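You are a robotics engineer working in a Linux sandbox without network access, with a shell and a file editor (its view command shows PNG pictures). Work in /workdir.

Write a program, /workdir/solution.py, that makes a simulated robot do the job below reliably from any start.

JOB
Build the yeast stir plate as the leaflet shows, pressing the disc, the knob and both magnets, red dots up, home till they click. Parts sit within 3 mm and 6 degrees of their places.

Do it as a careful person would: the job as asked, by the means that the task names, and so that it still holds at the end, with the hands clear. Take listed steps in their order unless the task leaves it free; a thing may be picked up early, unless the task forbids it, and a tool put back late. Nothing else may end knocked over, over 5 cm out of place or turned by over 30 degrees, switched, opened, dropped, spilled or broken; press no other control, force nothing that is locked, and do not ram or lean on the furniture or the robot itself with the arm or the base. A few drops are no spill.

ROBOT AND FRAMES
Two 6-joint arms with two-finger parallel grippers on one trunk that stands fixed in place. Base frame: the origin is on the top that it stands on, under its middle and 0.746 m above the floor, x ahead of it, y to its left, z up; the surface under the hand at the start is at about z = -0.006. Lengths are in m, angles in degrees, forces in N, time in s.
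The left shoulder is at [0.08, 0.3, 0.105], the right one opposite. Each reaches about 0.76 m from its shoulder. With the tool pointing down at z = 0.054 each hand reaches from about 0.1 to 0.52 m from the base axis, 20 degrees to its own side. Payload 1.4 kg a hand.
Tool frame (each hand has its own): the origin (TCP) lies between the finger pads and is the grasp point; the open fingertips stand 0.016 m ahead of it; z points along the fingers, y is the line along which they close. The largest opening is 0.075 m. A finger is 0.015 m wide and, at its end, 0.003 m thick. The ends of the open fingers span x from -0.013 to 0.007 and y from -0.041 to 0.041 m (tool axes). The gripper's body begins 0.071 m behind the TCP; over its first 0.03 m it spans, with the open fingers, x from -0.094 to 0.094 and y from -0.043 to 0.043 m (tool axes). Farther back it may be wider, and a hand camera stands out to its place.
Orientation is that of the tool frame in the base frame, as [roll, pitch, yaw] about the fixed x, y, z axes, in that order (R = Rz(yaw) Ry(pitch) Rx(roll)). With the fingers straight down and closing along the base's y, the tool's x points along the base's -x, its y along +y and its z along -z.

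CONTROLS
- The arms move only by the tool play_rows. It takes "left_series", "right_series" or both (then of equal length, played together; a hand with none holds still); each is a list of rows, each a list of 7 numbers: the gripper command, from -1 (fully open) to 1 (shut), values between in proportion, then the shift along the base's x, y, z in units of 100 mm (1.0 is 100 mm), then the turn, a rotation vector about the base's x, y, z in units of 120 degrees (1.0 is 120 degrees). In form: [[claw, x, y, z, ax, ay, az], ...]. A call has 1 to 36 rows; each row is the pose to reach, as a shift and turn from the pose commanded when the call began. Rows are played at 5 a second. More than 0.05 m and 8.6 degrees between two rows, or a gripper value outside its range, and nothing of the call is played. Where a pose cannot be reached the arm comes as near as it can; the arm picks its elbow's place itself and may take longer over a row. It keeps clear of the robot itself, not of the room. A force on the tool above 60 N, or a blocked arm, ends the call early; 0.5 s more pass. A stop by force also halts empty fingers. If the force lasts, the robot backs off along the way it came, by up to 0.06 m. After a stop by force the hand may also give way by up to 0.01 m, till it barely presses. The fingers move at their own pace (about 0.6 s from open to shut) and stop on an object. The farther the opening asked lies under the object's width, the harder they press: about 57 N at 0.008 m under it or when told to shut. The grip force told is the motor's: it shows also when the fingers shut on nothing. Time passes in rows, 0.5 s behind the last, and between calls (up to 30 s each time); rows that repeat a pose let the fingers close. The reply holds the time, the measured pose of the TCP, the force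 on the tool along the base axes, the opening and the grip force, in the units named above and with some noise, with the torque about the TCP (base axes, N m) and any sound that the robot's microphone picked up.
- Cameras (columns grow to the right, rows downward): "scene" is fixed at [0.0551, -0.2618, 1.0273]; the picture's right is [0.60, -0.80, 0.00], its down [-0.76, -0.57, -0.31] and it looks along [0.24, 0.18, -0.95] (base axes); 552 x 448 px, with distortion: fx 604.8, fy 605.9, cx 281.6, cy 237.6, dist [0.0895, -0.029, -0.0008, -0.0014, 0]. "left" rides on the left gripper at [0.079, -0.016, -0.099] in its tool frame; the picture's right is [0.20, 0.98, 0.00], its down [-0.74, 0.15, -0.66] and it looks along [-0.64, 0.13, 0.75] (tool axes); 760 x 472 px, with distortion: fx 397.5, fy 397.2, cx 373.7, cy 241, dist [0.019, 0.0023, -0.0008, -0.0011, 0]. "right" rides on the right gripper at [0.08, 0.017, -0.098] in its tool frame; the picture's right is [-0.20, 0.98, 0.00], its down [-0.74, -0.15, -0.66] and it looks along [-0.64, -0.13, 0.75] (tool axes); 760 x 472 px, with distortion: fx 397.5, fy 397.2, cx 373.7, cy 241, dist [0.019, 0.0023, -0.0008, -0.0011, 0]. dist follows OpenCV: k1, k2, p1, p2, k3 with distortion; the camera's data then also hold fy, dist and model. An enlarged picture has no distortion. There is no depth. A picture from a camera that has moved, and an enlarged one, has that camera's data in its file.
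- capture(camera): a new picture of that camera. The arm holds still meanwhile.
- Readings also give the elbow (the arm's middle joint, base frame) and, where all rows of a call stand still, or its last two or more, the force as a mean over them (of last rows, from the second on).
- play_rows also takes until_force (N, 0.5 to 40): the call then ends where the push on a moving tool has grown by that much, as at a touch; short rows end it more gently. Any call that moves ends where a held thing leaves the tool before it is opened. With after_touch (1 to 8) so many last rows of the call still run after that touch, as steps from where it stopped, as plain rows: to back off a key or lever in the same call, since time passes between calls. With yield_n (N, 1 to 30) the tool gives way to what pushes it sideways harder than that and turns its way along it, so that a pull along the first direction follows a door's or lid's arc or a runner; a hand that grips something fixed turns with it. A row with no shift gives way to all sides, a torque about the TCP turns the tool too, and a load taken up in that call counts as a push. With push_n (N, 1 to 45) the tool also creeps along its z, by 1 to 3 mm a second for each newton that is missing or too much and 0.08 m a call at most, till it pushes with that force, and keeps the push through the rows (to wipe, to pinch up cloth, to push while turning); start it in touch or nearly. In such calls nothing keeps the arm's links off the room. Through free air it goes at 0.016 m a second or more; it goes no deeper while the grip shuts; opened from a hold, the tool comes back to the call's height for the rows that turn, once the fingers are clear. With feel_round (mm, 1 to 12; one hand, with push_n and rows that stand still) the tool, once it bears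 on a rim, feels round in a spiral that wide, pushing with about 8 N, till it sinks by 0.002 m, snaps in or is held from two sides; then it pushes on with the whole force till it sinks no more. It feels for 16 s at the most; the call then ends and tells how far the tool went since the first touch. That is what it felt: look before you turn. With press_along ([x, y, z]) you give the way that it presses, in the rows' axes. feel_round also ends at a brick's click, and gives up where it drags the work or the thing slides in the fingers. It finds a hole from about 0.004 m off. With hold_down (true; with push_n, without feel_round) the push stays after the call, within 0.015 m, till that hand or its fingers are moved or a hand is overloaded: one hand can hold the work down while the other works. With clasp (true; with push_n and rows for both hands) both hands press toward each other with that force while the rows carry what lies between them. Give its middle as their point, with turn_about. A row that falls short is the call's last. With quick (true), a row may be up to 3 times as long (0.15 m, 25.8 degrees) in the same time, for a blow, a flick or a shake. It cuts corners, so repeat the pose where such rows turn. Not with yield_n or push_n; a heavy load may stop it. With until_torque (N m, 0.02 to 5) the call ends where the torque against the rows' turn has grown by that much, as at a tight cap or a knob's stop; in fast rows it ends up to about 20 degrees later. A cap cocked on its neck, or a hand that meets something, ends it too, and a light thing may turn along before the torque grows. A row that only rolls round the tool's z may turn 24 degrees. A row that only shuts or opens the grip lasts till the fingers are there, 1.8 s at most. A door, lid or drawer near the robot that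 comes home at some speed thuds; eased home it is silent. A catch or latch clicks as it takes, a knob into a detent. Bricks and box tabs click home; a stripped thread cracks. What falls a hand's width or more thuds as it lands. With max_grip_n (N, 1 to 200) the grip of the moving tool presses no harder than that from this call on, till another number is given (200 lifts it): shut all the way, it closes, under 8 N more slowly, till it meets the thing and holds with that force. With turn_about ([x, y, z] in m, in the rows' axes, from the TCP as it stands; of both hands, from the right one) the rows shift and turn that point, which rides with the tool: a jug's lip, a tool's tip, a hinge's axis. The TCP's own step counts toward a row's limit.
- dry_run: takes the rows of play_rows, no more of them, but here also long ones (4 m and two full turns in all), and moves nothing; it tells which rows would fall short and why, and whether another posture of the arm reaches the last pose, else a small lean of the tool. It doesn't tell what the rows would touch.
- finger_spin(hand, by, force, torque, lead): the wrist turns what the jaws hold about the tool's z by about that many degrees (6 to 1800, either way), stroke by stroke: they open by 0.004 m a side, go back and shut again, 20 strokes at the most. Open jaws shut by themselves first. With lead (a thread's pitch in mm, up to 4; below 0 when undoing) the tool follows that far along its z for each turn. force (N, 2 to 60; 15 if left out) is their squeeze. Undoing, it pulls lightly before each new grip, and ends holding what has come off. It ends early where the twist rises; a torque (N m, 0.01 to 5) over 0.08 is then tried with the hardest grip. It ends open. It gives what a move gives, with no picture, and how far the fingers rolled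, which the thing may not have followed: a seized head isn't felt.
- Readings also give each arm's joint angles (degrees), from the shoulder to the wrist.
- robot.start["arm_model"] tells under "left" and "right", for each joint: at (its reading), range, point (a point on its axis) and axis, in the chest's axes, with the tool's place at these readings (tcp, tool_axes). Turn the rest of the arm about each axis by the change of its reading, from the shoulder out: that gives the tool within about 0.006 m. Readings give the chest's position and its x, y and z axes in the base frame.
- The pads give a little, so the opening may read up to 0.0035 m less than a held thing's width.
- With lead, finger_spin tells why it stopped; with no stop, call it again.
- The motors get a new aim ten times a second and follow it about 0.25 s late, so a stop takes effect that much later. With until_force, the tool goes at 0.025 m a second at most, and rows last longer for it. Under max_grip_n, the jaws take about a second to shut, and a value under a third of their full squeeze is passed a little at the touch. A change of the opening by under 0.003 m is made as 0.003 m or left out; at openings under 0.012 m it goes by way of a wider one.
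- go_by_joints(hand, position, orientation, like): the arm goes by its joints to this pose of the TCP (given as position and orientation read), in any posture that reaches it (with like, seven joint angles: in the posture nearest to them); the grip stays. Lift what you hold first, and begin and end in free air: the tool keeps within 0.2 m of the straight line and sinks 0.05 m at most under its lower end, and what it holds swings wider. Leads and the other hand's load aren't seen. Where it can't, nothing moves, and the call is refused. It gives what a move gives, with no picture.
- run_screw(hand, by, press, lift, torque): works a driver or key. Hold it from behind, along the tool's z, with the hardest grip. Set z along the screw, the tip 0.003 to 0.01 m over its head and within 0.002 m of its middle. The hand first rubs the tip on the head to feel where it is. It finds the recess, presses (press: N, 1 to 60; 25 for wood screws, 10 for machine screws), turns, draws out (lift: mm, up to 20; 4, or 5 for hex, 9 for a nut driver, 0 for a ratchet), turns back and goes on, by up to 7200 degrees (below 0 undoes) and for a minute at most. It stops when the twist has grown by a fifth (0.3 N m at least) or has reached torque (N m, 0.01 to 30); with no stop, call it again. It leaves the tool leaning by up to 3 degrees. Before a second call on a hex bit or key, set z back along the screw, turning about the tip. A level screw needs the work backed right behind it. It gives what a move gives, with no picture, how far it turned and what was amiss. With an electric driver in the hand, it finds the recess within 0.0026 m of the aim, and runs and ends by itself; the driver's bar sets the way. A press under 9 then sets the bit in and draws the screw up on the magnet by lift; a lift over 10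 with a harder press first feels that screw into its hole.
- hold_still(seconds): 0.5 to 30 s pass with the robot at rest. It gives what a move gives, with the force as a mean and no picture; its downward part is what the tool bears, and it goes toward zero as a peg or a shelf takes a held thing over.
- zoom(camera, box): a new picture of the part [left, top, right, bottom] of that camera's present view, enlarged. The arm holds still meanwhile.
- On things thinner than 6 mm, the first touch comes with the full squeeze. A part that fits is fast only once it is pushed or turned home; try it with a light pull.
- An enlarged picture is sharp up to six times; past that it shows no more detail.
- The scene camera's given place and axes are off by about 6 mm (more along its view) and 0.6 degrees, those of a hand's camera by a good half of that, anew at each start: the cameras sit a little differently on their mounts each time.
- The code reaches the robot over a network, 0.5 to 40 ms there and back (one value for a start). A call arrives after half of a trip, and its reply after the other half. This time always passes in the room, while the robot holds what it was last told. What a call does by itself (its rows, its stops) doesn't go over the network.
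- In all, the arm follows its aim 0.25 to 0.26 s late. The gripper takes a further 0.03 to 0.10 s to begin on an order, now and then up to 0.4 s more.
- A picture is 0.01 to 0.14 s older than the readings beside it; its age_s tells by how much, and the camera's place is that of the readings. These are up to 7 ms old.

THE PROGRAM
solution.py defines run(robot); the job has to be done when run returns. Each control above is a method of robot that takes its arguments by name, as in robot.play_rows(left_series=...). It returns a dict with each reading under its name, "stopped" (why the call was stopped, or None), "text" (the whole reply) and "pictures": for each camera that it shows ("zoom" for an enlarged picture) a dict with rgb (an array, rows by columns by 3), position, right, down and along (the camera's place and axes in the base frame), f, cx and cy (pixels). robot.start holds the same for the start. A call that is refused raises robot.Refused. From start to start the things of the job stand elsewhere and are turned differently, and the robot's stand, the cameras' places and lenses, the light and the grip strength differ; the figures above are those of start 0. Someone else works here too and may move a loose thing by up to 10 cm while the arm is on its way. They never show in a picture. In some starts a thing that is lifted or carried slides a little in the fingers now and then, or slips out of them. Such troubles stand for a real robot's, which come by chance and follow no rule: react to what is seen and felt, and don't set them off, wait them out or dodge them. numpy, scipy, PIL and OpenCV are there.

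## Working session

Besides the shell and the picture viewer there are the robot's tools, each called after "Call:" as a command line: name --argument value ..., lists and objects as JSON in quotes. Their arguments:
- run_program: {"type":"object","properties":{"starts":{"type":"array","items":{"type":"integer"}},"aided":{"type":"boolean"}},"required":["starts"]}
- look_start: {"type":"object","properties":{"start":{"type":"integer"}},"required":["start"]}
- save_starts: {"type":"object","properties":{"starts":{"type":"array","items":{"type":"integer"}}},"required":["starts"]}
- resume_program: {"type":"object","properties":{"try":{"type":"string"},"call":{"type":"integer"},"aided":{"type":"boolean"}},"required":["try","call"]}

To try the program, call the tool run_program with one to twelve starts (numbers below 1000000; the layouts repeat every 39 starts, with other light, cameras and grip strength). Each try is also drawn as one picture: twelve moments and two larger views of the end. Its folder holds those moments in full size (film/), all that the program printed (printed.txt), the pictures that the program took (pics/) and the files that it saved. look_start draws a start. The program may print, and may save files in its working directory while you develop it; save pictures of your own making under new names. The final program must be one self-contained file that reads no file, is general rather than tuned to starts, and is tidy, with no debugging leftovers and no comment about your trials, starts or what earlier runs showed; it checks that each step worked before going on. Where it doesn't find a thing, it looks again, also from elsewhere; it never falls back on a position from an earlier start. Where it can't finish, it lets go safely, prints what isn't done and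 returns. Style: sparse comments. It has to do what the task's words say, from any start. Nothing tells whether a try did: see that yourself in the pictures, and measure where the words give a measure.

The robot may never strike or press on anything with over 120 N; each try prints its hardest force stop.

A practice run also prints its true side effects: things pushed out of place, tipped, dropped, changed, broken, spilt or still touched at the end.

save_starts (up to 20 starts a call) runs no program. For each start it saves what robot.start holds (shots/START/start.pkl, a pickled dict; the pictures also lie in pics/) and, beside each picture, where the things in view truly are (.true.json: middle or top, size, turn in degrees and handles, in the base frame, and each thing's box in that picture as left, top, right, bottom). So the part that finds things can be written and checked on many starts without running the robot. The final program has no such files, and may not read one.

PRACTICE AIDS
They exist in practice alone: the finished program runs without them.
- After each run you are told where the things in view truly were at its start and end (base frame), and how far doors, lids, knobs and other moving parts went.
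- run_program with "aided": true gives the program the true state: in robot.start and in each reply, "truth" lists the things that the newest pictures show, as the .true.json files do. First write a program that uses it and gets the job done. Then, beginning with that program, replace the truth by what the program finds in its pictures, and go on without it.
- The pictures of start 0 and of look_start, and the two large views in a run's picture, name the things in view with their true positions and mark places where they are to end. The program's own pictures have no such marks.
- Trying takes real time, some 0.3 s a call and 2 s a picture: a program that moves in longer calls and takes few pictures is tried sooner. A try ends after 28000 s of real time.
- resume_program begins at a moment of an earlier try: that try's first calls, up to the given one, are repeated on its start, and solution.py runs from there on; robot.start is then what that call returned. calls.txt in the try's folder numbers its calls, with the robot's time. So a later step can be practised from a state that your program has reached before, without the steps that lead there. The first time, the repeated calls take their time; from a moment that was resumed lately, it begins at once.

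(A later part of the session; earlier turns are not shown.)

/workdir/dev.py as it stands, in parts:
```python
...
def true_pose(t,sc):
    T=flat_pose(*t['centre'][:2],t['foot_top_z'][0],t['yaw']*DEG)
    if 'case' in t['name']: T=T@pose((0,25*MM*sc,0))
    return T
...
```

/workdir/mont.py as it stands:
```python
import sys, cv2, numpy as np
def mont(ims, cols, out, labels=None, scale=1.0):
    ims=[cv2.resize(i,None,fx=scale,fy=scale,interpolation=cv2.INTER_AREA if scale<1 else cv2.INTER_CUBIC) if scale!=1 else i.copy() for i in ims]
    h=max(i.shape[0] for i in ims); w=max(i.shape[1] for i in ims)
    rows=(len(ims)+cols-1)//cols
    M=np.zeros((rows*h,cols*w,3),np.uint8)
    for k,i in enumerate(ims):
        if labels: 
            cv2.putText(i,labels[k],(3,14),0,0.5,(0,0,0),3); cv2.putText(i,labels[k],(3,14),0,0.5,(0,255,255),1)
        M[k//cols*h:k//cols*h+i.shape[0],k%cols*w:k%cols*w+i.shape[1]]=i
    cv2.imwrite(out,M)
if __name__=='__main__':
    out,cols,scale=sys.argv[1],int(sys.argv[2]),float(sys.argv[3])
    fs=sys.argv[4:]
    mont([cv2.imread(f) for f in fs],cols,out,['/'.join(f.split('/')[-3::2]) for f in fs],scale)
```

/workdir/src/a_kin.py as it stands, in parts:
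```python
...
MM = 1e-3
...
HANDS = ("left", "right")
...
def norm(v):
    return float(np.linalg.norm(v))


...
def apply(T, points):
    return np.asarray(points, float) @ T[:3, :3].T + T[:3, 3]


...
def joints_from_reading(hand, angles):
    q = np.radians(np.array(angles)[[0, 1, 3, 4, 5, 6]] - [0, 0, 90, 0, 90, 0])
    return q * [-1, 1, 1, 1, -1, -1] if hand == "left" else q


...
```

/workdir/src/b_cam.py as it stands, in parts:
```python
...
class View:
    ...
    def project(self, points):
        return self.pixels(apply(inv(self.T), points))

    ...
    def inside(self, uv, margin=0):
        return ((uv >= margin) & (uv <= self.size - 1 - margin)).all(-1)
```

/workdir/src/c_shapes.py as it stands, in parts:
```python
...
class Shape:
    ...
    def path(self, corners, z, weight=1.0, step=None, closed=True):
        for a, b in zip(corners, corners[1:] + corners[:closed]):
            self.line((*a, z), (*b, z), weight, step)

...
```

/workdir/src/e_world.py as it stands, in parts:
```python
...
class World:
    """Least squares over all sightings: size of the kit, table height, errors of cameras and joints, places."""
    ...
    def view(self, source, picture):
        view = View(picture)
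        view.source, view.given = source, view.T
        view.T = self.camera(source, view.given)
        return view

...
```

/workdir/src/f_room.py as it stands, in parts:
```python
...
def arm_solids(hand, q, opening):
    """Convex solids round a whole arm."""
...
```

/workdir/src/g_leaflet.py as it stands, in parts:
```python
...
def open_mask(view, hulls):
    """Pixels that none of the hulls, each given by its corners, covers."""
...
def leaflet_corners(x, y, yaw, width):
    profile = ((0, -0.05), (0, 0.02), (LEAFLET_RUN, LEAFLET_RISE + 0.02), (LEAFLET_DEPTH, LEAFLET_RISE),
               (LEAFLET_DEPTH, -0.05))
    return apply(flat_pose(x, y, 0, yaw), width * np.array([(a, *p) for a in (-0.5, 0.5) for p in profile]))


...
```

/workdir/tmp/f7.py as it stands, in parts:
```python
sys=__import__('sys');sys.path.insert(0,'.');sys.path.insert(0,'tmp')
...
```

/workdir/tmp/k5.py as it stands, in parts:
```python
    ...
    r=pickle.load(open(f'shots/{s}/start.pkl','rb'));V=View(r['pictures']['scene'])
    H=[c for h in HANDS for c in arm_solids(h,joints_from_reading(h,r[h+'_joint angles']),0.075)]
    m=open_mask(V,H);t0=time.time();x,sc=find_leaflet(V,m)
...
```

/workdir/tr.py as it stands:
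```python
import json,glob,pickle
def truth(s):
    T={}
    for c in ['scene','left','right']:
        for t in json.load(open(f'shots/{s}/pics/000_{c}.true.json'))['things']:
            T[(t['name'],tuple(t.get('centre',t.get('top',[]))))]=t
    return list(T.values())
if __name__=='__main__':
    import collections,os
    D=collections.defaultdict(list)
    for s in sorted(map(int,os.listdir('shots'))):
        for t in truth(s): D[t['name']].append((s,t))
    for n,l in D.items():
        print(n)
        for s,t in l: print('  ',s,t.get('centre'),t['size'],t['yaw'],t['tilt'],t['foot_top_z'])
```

Call:
run_program --starts '[1,2,5,40,51,56,17]' --aided true

```text
start 1: the program ran to its end; ended at 37 s after 31 calls; force stops 0; side effects: none; picture: runs/012_start1/film.png
truly, at the start (base frame, m): stir plate case middle [0.284, -0.153, 0.017], turned -71.0 degrees; speed board middle [0.296, 0.041, 0.016], turned -96.0 degrees; fan middle [0.184, 0.002, 0.004], turned -22.0 degrees; stir plate top middle [0.434, -0.43, 0.002], turned 99.0 degrees; magnet disc middle [0.408, 0.11, -0.002], turned 103.0 degrees; magnet middle [0.429, -0.246, -0.002], turned 72.0 degrees; magnet middle [0.316, 0.168, -0.002], turned -145.0 degrees; speed knob middle [0.32, -0.362, 0.002], turned 84.0 degrees; slotted block middle [0.296, 0.041, 0.0], turned -96.0 degrees; leaflet middle [0.633, -0.005, 0.128], turned -82.0 degrees; dried wort tub middle [0.605, 0.632, 0.072], turned -84.0 degrees
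truly, at the end (base frame, m): stir plate case middle [0.284, -0.153, 0.017], turned -71.0 degrees; speed board middle [0.296, 0.041, 0.016], turned -96.0 degrees; fan middle [0.184, 0.002, 0.004], turned -22.0 degrees; stir plate top middle [0.434, -0.43, 0.002], turned 99.0 degrees; magnet disc middle [0.408, 0.11, -0.002], turned 103.0 degrees; magnet middle [0.429, -0.246, -0.002], turned 72.0 degrees; magnet middle [0.316, 0.168, -0.002], turned -145.0 degrees; speed knob middle [0.32, -0.362, 0.002], turned 84.0 degrees; slotted block middle [0.296, 0.041, 0.0], turned -96.0 degrees

start 2: the program ran to its end; ended at 38 s after 31 calls; force stops 0; side effects: none; picture: runs/012_start2/film.png
truly, at the start (base frame, m): stir plate case middle [0.228, -0.035, 0.018], turned 138.0 degrees; speed board middle [0.409, 0.071, 0.017], turned -87.0 degrees; fan middle [0.427, -0.13, 0.005], turned 1.0 degrees; stir plate top middle [0.197, -0.263, 0.004], turned -174.0 degrees; magnet disc middle [0.183, 0.168, 0.0], turned 77.0 degrees; magnet middle [0.115, 0.2, 0.0], turned -170.0 degrees; magnet middle [0.312, 0.22, 0.0], turned -87.0 degrees; speed knob middle [0.399, -0.285, 0.003], turned 144.0 degrees; slotted block middle [0.409, 0.071, 0.002], turned -87.0 degrees; leaflet middle [0.64, 0.009, 0.122], turned -90.0 degrees
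truly, at the end (base frame, m): stir plate case middle [0.228, -0.035, 0.018], turned 138.0 degrees; speed board middle [0.409, 0.071, 0.017], turned -87.0 degrees; fan middle [0.427, -0.13, 0.005], turned 1.0 degrees; stir plate top middle [0.197, -0.263, 0.004], turned -174.0 degrees; magnet disc middle [0.183, 0.168, 0.0], turned 77.0 degrees; magnet middle [0.115, 0.2, 0.0], turned -170.0 degrees; magnet middle [0.312, 0.22, 0.0], turned -87.0 degrees; speed knob middle [0.399, -0.285, 0.003], turned 144.0 degrees; slotted block middle [0.409, 0.071, 0.002], turned -87.0 degrees

start 5: the program ran to its end; ended at 38 s after 31 calls; force stops 0; side effects: none; picture: runs/012_start5/film.png
truly, at the start (base frame, m): stir plate case middle [0.28, -0.171, 0.022], turned 71.0 degrees; speed board middle [0.422, -0.084, 0.021], turned -84.0 degrees; fan middle [0.371, 0.203, 0.01], turned 97.0 degrees; stir plate top middle [0.312, -0.447, 0.008], turned -92.0 degrees; magnet disc middle [0.248, 0.108, 0.004], turned -104.0 degrees; magnet middle [0.288, -0.022, 0.004], turned 86.0 degrees; magnet middle [0.169, 0.044, 0.004], turned 148.0 degrees; speed knob middle [0.426, -0.453, 0.007], turned -99.0 degrees; slotted block middle [0.422, -0.084, 0.006], turned -84.0 degrees; leaflet middle [0.611, -0.081, 0.137], turned -98.0 degrees; dried wort tub middle [0.717, 0.506, 0.07], turned -92.0 degrees
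truly, at the end (base frame, m): stir plate case middle [0.28, -0.171, 0.022], turned 71.0 degrees; speed board middle [0.422, -0.084, 0.021], turned -84.0 degrees; fan middle [0.371, 0.203, 0.01], turned 97.0 degrees; stir plate top middle [0.312, -0.447, 0.008], turned -92.0 degrees; magnet disc middle [0.248, 0.108, 0.004], turned -104.0 degrees; magnet middle [0.288, -0.022, 0.004], turned 86.0 degrees; magnet middle [0.169, 0.044, 0.004], turned 148.0 degrees; slotted block middle [0.422, -0.084, 0.006], turned -84.0 degrees

start 40: the program ran to its end; ended at 37 s after 31 calls; force stops 0; side effects: none; picture: runs/012_start40/film.png
truly, at the start (base frame, m): stir plate case middle [0.284, -0.153, 0.017], turned -71.0 degrees; speed board middle [0.296, 0.041, 0.016], turned -96.0 degrees; fan middle [0.184, 0.002, 0.004], turned -22.0 degrees; stir plate top middle [0.434, -0.43, 0.002], turned 99.0 degrees; magnet disc middle [0.408, 0.11, -0.002], turned 103.0 degrees; magnet middle [0.429, -0.246, -0.002], turned 72.0 degrees; magnet middle [0.316, 0.168, -0.002], turned -145.0 degrees; speed knob middle [0.32, -0.362, 0.002], turned 84.0 degrees; slotted block middle [0.296, 0.041, 0.0], turned -96.0 degrees; leaflet middle [0.633, -0.005, 0.128], turned -82.0 degrees; dried wort tub middle [0.605, 0.632, 0.072], turned -84.0 degrees
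truly, at the end (base frame, m): stir plate case middle [0.284, -0.153, 0.017], turned -71.0 degrees; speed board middle [0.296, 0.041, 0.016], turned -96.0 degrees; fan middle [0.184, 0.002, 0.004], turned -22.0 degrees; stir plate top middle [0.434, -0.43, 0.002], turned 99.0 degrees; magnet disc middle [0.408, 0.11, -0.002], turned 103.0 degrees; magnet middle [0.429, -0.246, -0.002], turned 72.0 degrees; magnet middle [0.316, 0.168, -0.002], turned -145.0 degrees; speed knob middle [0.32, -0.362, 0.002], turned 84.0 degrees; slotted block middle [0.296, 0.041, 0.0], turned -96.0 degrees

start 51: the program ran to its end; ended at 37 s after 31 calls; force stops 0; side effects: none; picture: runs/012_start51/film.png
truly, at the start (base frame, m): stir plate case middle [0.303, -0.135, 0.018], turned -73.0 degrees; speed board middle [0.421, -0.021, 0.017], turned -69.0 degrees; fan middle [0.141, 0.203, 0.005], turned 15.0 degrees; stir plate top middle [0.411, -0.307, 0.003], turned -23.0 degrees; magnet disc middle [0.396, 0.168, -0.001], turned -161.0 degrees; magnet middle [0.33, 0.141, -0.001], turned -104.0 degrees; magnet middle [0.386, 0.067, -0.001], turned 88.0 degrees; speed knob middle [0.313, -0.499, 0.003], turned 92.0 degrees; slotted block middle [0.421, -0.021, 0.001], turned -69.0 degrees; leaflet middle [0.622, 0.034, 0.131], turned -82.0 degrees; dried wort tub middle [0.578, 0.643, 0.067], turned -79.0 degrees
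truly, at the end (base frame, m): stir plate case middle [0.303, -0.135, 0.018], turned -73.0 degrees; speed board middle [0.421, -0.021, 0.017], turned -69.0 degrees; fan middle [0.141, 0.203, 0.005], turned 15.0 degrees; stir plate top middle [0.411, -0.307, 0.003], turned -23.0 degrees; magnet disc middle [0.396, 0.168, -0.001], turned -161.0 degrees; magnet middle [0.33, 0.141, -0.001], turned -104.0 degrees; magnet middle [0.386, 0.067, -0.001], turned 88.0 degrees; speed knob middle [0.313, -0.499, 0.003], turned 92.0 degrees; dried wort tub middle [0.578, 0.643, 0.067], turned -79.0 degrees

start 56: the program ran to its end; ended at 38 s after 31 calls; force stops 0; side effects: none; picture: runs/012_start56/film.png
truly, at the start (base frame, m): stir plate case middle [0.33, -0.138, 0.023], turned 126.0 degrees; speed board middle [0.402, 0.06, 0.021], turned -73.0 degrees; fan middle [0.124, -0.006, 0.008], turned -9.0 degrees; stir plate top middle [0.355, -0.346, 0.007], turned -178.0 degrees; magnet disc middle [0.359, 0.155, 0.002], turned 6.0 degrees; magnet middle [0.09, 0.165, 0.002], turned -56.0 degrees; magnet middle [0.349, 0.231, 0.002], turned -110.0 degrees; speed knob middle [0.534, -0.289, 0.006], turned 105.0 degrees; slotted block middle [0.402, 0.06, 0.004], turned -73.0 degrees; leaflet middle [0.598, -0.013, 0.126], turned -79.0 degrees; dried wort tub middle [0.594, 0.618, 0.076], turned -82.0 degrees
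truly, at the end (base frame, m): stir plate case middle [0.33, -0.138, 0.023], turned 126.0 degrees; speed board middle [0.402, 0.06, 0.021], turned -73.0 degrees; fan middle [0.124, -0.006, 0.008], turned -9.0 degrees; stir plate top middle [0.355, -0.346, 0.007], turned -178.0 degrees; magnet disc middle [0.359, 0.155, 0.002], turned 6.0 degrees; magnet middle [0.09, 0.165, 0.002], turned -56.0 degrees; magnet middle [0.349, 0.231, 0.002], turned -110.0 degrees; speed knob middle [0.534, -0.289, 0.006], turned 105.0 degrees; slotted block middle [0.402, 0.06, 0.004], turned -73.0 degrees

start 17: the program ran to its end; ended at 38 s after 31 calls; force stops 0; side effects: none; picture: runs/012_start17/film.png
truly, at the start (base frame, m): stir plate case middle [0.33, -0.138, 0.023], turned 126.0 degrees; speed board middle [0.402, 0.06, 0.021], turned -73.0 degrees; fan middle [0.124, -0.006, 0.008], turned -9.0 degrees; stir plate top middle [0.355, -0.346, 0.007], turned -178.0 degrees; magnet disc middle [0.359, 0.155, 0.002], turned 6.0 degrees; magnet middle [0.09, 0.165, 0.002], turned -56.0 degrees; magnet middle [0.349, 0.231, 0.002], turned -110.0 degrees; speed knob middle [0.534, -0.289, 0.006], turned 105.0 degrees; slotted block middle [0.402, 0.06, 0.004], turned -73.0 degrees; leaflet middle [0.598, -0.013, 0.126], turned -79.0 degrees; dried wort tub middle [0.594, 0.618, 0.076], turned -82.0 degrees
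truly, at the end (base frame, m): stir plate case middle [0.33, -0.138, 0.023], turned 126.0 degrees; speed board middle [0.402, 0.06, 0.021], turned -73.0 degrees; fan middle [0.124, -0.006, 0.008], turned -9.0 degrees; stir plate top middle [0.355, -0.346, 0.007], turned -178.0 degrees; magnet disc middle [0.359, 0.155, 0.002], turned 6.0 degrees; magnet middle [0.09, 0.165, 0.002], turned -56.0 degrees; magnet middle [0.349, 0.231, 0.002], turned -110.0 degrees; speed knob middle [0.534, -0.289, 0.006], turned 105.0 degrees; slotted block middle [0.402, 0.06, 0.004], turned -73.0 degrees
```

```bash
cd /workdir; cat > src/i_spot.py <<'E'


# ----------------------------------------------------- spotting the things

def stitched(tiles):
    """Joins enlarged pictures of one camera into one."""
    f = float(np.mean([tile["f"] for tile in tiles]))
    spans = np.array([(np.array([(0, 0), tile["rgb"].shape[1::-1]]) - (tile["cx"], tile["cy"])) * f / tile["f"]
                      for tile in tiles])
    origin = spans[:, 0].min(0)
    size = tuple(int(v) for v in spans[:, 1].max(0) - origin)
    total = np.zeros((size[1], size[0], 4), np.float32)
    for tile, span in zip(tiles, spans):
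        k = f / tile["f"]
        weight = np.minimum.outer(*(np.minimum(np.arange(n) + 1, n - np.arange(n)) for n in tile["rgb"].shape[:2]))
        layer = (np.dstack([tile["rgb"], np.ones_like(weight)]) * weight[..., None]).astype(np.float32)
        total += cv2.warpAffine(layer, np.column_stack([k * np.eye(2), span[0] - origin + (k - 1) / 2]), size)
    rgb = total[..., :3] / np.maximum(total[..., 3:], 1e-3)
    return {**tiles[0], "rgb": rgb.round(), "f": f, "cx": -origin[0], "cy": -origin[1]}
E
cat > ds.py <<'E'
from dev import *
import tr
def load(d):
    start,P,parked,hand,leaf=pickle.load(open(d+'/log.pkl','rb'))
    s=int(d.split('start')[1]);W=World(start)
    out=[]
    for src,p,r in [('scene',stitched(P),parked)]+hand:
        V=W.view(src,p);V.reply=r;out.append(V)
    return s,W,out,leaf,tr.truth(s%39)
DIRS=sorted(glob.glob('/workdir/runs/01[12]_*'))
E
python - <<'E'
from ds import *
ims=[];
for d in DIRS[:1]+DIRS[6:8]:
    s,W,V,l,t=load(d);ims.append(cv2.resize(V[0].rgb[...,::-1],(600,472),interpolation=cv2.INTER_AREA));ims+=[v.rgb[...,::-1] for v in (V[3],V[-2])]
mont(ims,3,'tmp/a.png',scale=0.7)
E
```

```text
(no output)
```

View /workdir/tmp/a.png

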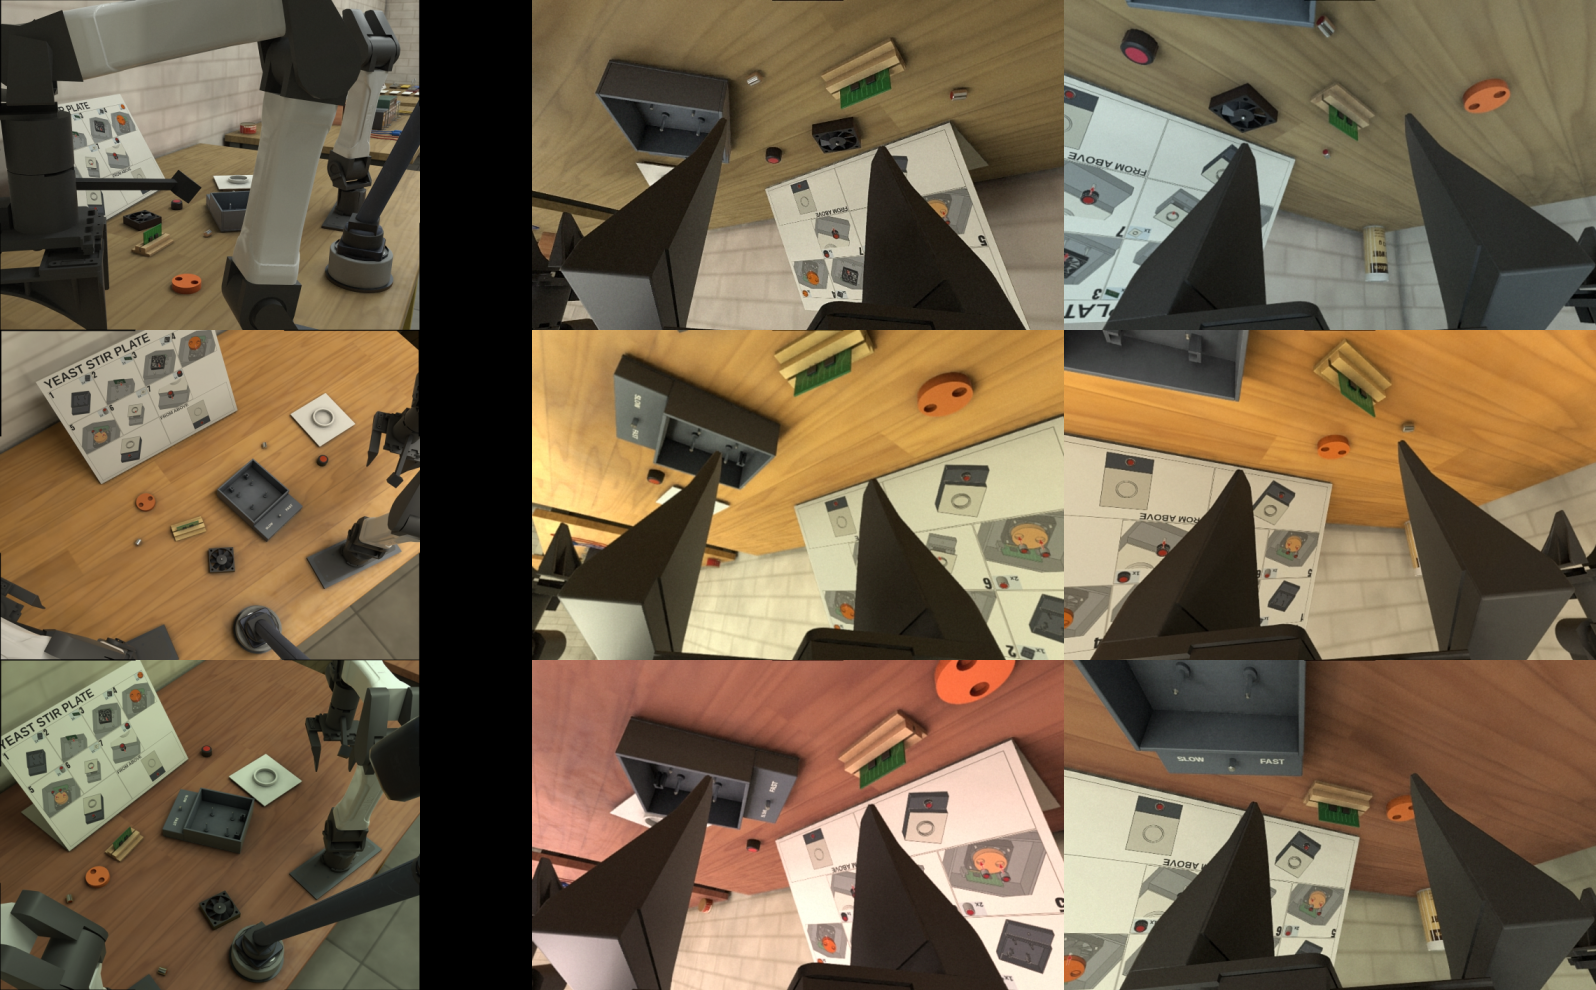

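```bash
cd /workdir && cat tmp/f7.py | head -30; cat > tmp/m1.py <<'E'
import sys; sys.path.insert(0,'/workdir')
from ds import *
ims=[]
for d in ('005_start0','005_start1'):
    for l in pickle.load(open(f'runs/{d}/log.pkl','rb')):
        if l[0]=='pic' and 'magnet' in str(l[1]) and 'disc' not in str(l[1]) and l[3]['f']>700:
            a=l[3]['rgb'][...,::-1];h,w=a.shape[:2];ims.append(cv2.resize(a[:,(w-h)//2:(w+h)//2],(230,230),interpolation=cv2.INTER_AREA))
for d in DIRS:
    s,W,V,l,T=load(d);v=V[0]
    for t in T:
        if t['name']=='magnet':
            p=np.array(t['centre']);u=v.project(p);k=230/(0.075*v.focal[0]/norm(p-v.T[:3,3]))
            ims.append(cv2.warpAffine(v.rgb[...,::-1],np.array([[k,0,115-k*u[0]],[0,k,115-k*u[1]]]),(230,230),flags=cv2.INTER_CUBIC))
mont(ims,8,'tmp/a.png')
E
python tmp/m1.py
```

```text
sys=__import__('sys');sys.path.insert(0,'.');sys.path.insert(0,'tmp')
from f3 import *
from tr import truth
Z=[list(o) for o in pickle.load(open('tmp/obs_z.pkl','rb'))]
obs=[o for o in OBS if o[0]=='case']+Z
sh=bundle('case',obs,['out','tip_r'],reaches=(1.2,1,1,.8,.7,.6,.6,.6))
ims=[]
for c in ((27,47,22),(24,24,22),(0,-92,35)):
    box=Shape(1);box.corners=(np.array(c)+np.array([[-10,-10,-10],[10,10,10],[10,-10,0],[-10,10,0]]))*MM
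    L=[]
    for o in Z:
        p=apply(o[2],np.array([c])*MM*o[3]);V=o[1]
        if V.inside(V.project(p),70)[0] and not hidden(o[4],p,V.T[:3,3])[0]: L.append((-V.focal[0]/norm(p-V.T[:3,3]),len(L),o))
    for j,(_,_,o) in enumerate(sorted(L)[:3 if c[0]==27 else 1]):
        s2=case_shape();s2.corners=box.corners;s2.samples=sh.samples[::2] if j!=1 else sh.samples[:1]
        ims.append(draw(o[1],[(s2,o[2],o[3])],crop=1,size=380,gamma=.5))
obs=[]
for run,st in (('005_start1',1),('005_start0',0)):
    L=pickle.load(open(f'runs/{run}/log.pkl','rb')); sc=true_scale(truth(st))
    for e in L:
        if e[0]!='pic' or e[2]=='scene' or e[1]!='magnet' or 'dist' in e[3]: continue
        V=View(e[3]);sh=magnet_shape();B=fingers(readT(e[4],e[2]),0.075)
        t=min([t for t in e[5]['truth'] if t['name']=='magnet'],key=lambda t:norm(V.project(np.array(t['centre']))-V.size/2))
        Ts=[flat_pose(*t['centre'],a*DEG)@spin(np.pi/2,EY)@pose((0,0,-.0075)) for a in range(0,360,10)]
        c=search_shape(V,sh,Ts,sc,level_shifts(0.025,0.001),0.001,B,best=10)
        f=max((fit_shape([V],sh,Tc,sc,leeway(8,5),B,reaches=(2,1,.6)) for Tc in c),key=lambda f:f.score)
        print(t['yaw'],round(np.degrees(np.arctan2(f.T[1,2],f.T[0,2]))),round(f.score,2),end='; ')
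        obs.append(['magnet',V,f.T,sc,B])
sh=bundle('magnet',obs,['r'],reaches=(1,.8,.6,.5,.4,.4))
ims+=[draw(o[1],[(sh,o[2],o[3])],crop=1.2,size=380) for o in obs[:10:2]]
```

View /workdir/tmp/a.png

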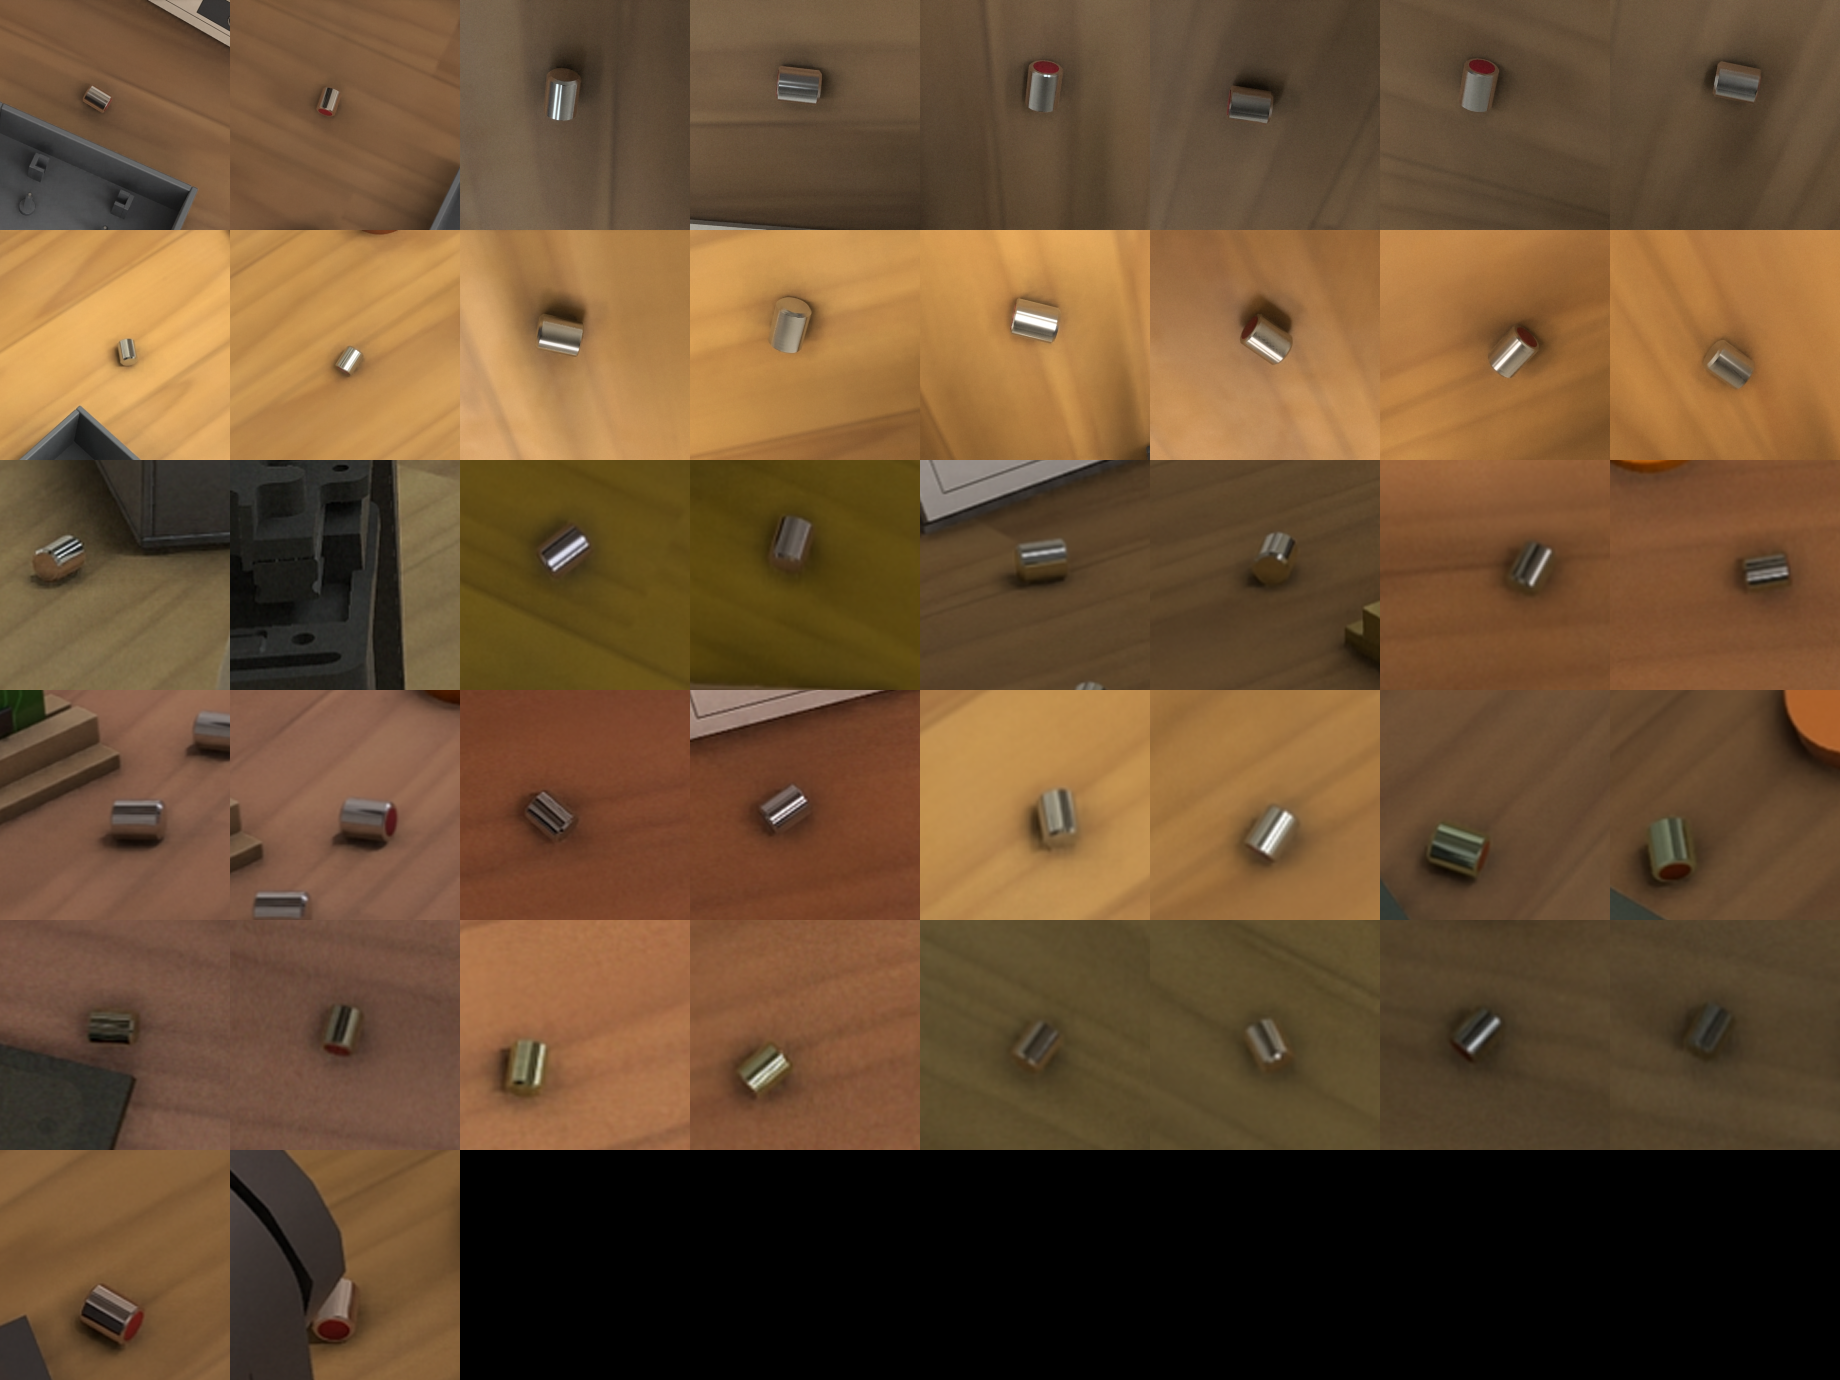

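```bash
cd /workdir && cat > tmp/m2.py <<'E'
import sys; sys.path.insert(0,'/workdir')
from ds import *
def chroma(rgb):
    L=np.log(rgb.astype(np.float32)+8);return np.stack([L[...,0]-L[...,1],L[...,2]-L[...,1],L.mean(-1)],-1)
pts={'case':[(0,0,6),(-50,-90,30)],'top':[(45,45,9)],'fan':[(0,0,18)],'disc':[(0,0,12)],'knob':[(0,0,19)],'board':[(0,0,28)]}
for d in DIRS:
    s,W,V,l,T=load(d);o=[]
    for v in V:
        H=[c for h in HANDS for c in arm_solids(h,joints_from_reading(h,v.reply[h+'_joint angles']),0.075) if h!=v.source]
        m=open_mask(v,H)&(1-open_mask(v,[leaflet_corners(*l)]))
        m=cv2.erode(m,np.ones((25,25)))>0
        if v.source!='scene': m&=v.rgb.min(2)>70
        c=chroma(v.rgb)[m]
        if len(c)<2000: continue
        c=c[c[:,2]>np.percentile(c[:,2],50)];v.white=np.median(c,0)
        o.append(v.source[0]+'%d,%d'%tuple(v.white[:2]*100))
    print(s,' '.join(o))
    v=V[0];C=chroma(cv2.GaussianBlur(v.rgb,(0,0),1.5))-v.white
    g=v.project(np.c_[np.random.uniform(.15,.45,500),np.random.uniform(-.2,.2,500),np.zeros(500)]);g=g[v.inside(g)].astype(int)
    o=['wood%s'%(np.median(C[g[:,1],g[:,0]],0)*100).astype(int)]
    for t in T:
        k=SHORT[t['name']]
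        if k in pts:
            p=apply(true_pose(t,1),np.array(pts[k][0])*MM);u=v.project(p).astype(int);r=int(0.02*v.focal[0]/norm(p-v.T[:3,3]))
            if not v.inside(u,r): continue
            c=C[u[1]-r:u[1]+r,u[0]-r:u[0]+r].reshape(-1,3)
            key={'knob':c[:,0]+.7*c[:,1],'board':-c[:,0]-.3*c[:,1]}.get(k)
            if key is not None: c=c[key>np.percentile(key,96)]
            o.append(k+str((np.median(c,0)*100).astype(int)))
    print('    ',' '.join(o).replace('  ',' '))
E
python tmp/m2.py
```

```text
43 s0,-8 l2,-11 l2,-11 r-7,-2 r-7,-2 r-7,-2 r-7,-2
     wood[ 13 -25 -64] case[ 5 -8 -62] board[ -68 -71 -132] fan[  9 -10 -160] top[ 0  1 -69] disc[ 52 -38 -67] knob[ 60  9 -75]
46 s8,-1 l9,-6 l9,-6 l9,-6 l9,-6 r14,-1 r14,-1
     wood[ 13 -99 -105] case[-10 13 -94] board[ -45 -50 -123] fan[ -1  3 -172] top[ -3  1 -16] disc[ 65 -115 -106] knob[ 121  5 -107]
49 s4,-3 l3,-8 l3,-9 r10,-11 r10,-11 r10,-11 r10,-11
     wood[ 20 -38 -85] case[ -7  10 -118] board[ -81 -52 -149] fan[  0  -1 -160] top[ 1 -7 -52] disc[ 43 -137 -88] knob[ 92  1 -76]
6 s9,-9 l-2,-16 l-2,-16 l-2,-16 r0,-10 r0,-10 r0,-10
     wood[ 30 -37 -69] case[ -7 11 -63] board[ -22 -39 -113] fan[  0  3 -172] top[ 25 -31 -55] disc[ 55 -150 -100] knob[107 -30 -94]
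8 s7,0 l9,-8 l9,-8 l9,-8 r0,-16 r0,-16
     wood[ 23 -21 -41] case[  3  -2 -142] board[ -60 -88 -167] fan[  0  0 -152] top[ -2 -5 -47] disc[ 59 -85 -78] knob[109 22 -85]
9 s15,-7 l7,0 l7,0 r4,-7 r4,-7 r4,-7
     wood[ 34 -31 -87] case[ -9 11 -83] board[ -25 -48 -103] fan[ -2  7 -166] top[ 0 2 -1] disc[ 70 -134 -99] knob[ 128 -28 -109]
1 s4,-11 l2,-19 l2,-20 l2,-20 r7,-17 r6,-17 r6,-16 r6,-16
     wood[ 25 -38 -41] case[ -6 11 -58] board[-23 -35 -76] fan[  0  5 -120] top[ 0 1 17] disc[ 52 -50 -59] knob[ 82 -41 -84]
17 s-4,-18 l14,-8 l8,-8 l13,-8 r1,-13 r1,-13 r1,-13 r1,-13
     wood[ 33 -17 -80] case[ -6 12 -91] board[ -41 -41 -127] fan[  0  5 -137] top[-1 0 -8] disc[ 55 -43 -77] knob[106 -9 -88]
2 s7,-19 l2,-21 l2,-22 l3,-22 r17,-26 r16,-24 r16,-24 r17,-24
     wood[ 22  0 -47] case[ -8 11 -71] board[ -37 -42 -112] fan[  0  6 -143] top[-2 0 4] disc[ 51 -39 -58] knob[121 28 -87]
40 s3,-22 l8,-8 l8,-8 l8,-8 r12,-4 r12,-4 r12,-4 r12,-4
     wood[ 34 -14 -64] case[ -8 11 -87] board[-23 -50 -97] fan[  0  5 -138] top[-3 2 8] disc[ 55 -48 -74] knob[ 122  27 -109]
5 s5,-11 l8,-1 l8,-1 l8,-1 r0,-9 r0,-9 r0,-10 r0,-9
     wood[ 11 -35 -87] case[ -7 11 -87] board[ -36 -50 -123] fan[  0  7 -171] top[ -1  4 -93] disc[ 69 -69 -71] knob[  0  11 -222]
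51 s2,-3 l7,-10 l7,-10 l7,-10 l7,-10 r2,-10 r2,-10 r2,-10
     wood[ 17 -31 -69] case[ -9 10 -93] board[ -42 -52 -141] fan[ -2  3 -156] top[-3 -2 0] disc[ 76 -67 -93] knob[ 10 -9 -48]
56 s15,-9 l9,-22 l8,-21 l9,-22 r13,-9 r13,-9 r12,-9 r12,-9
     wood[ 14 -36 -61] case[ -9 13 -81] board[ -66 -59 -130] fan[  0  5 -130] top[ 0 1 -4] disc[ 64 -37 -61] knob[ 100 -63 -104]
```

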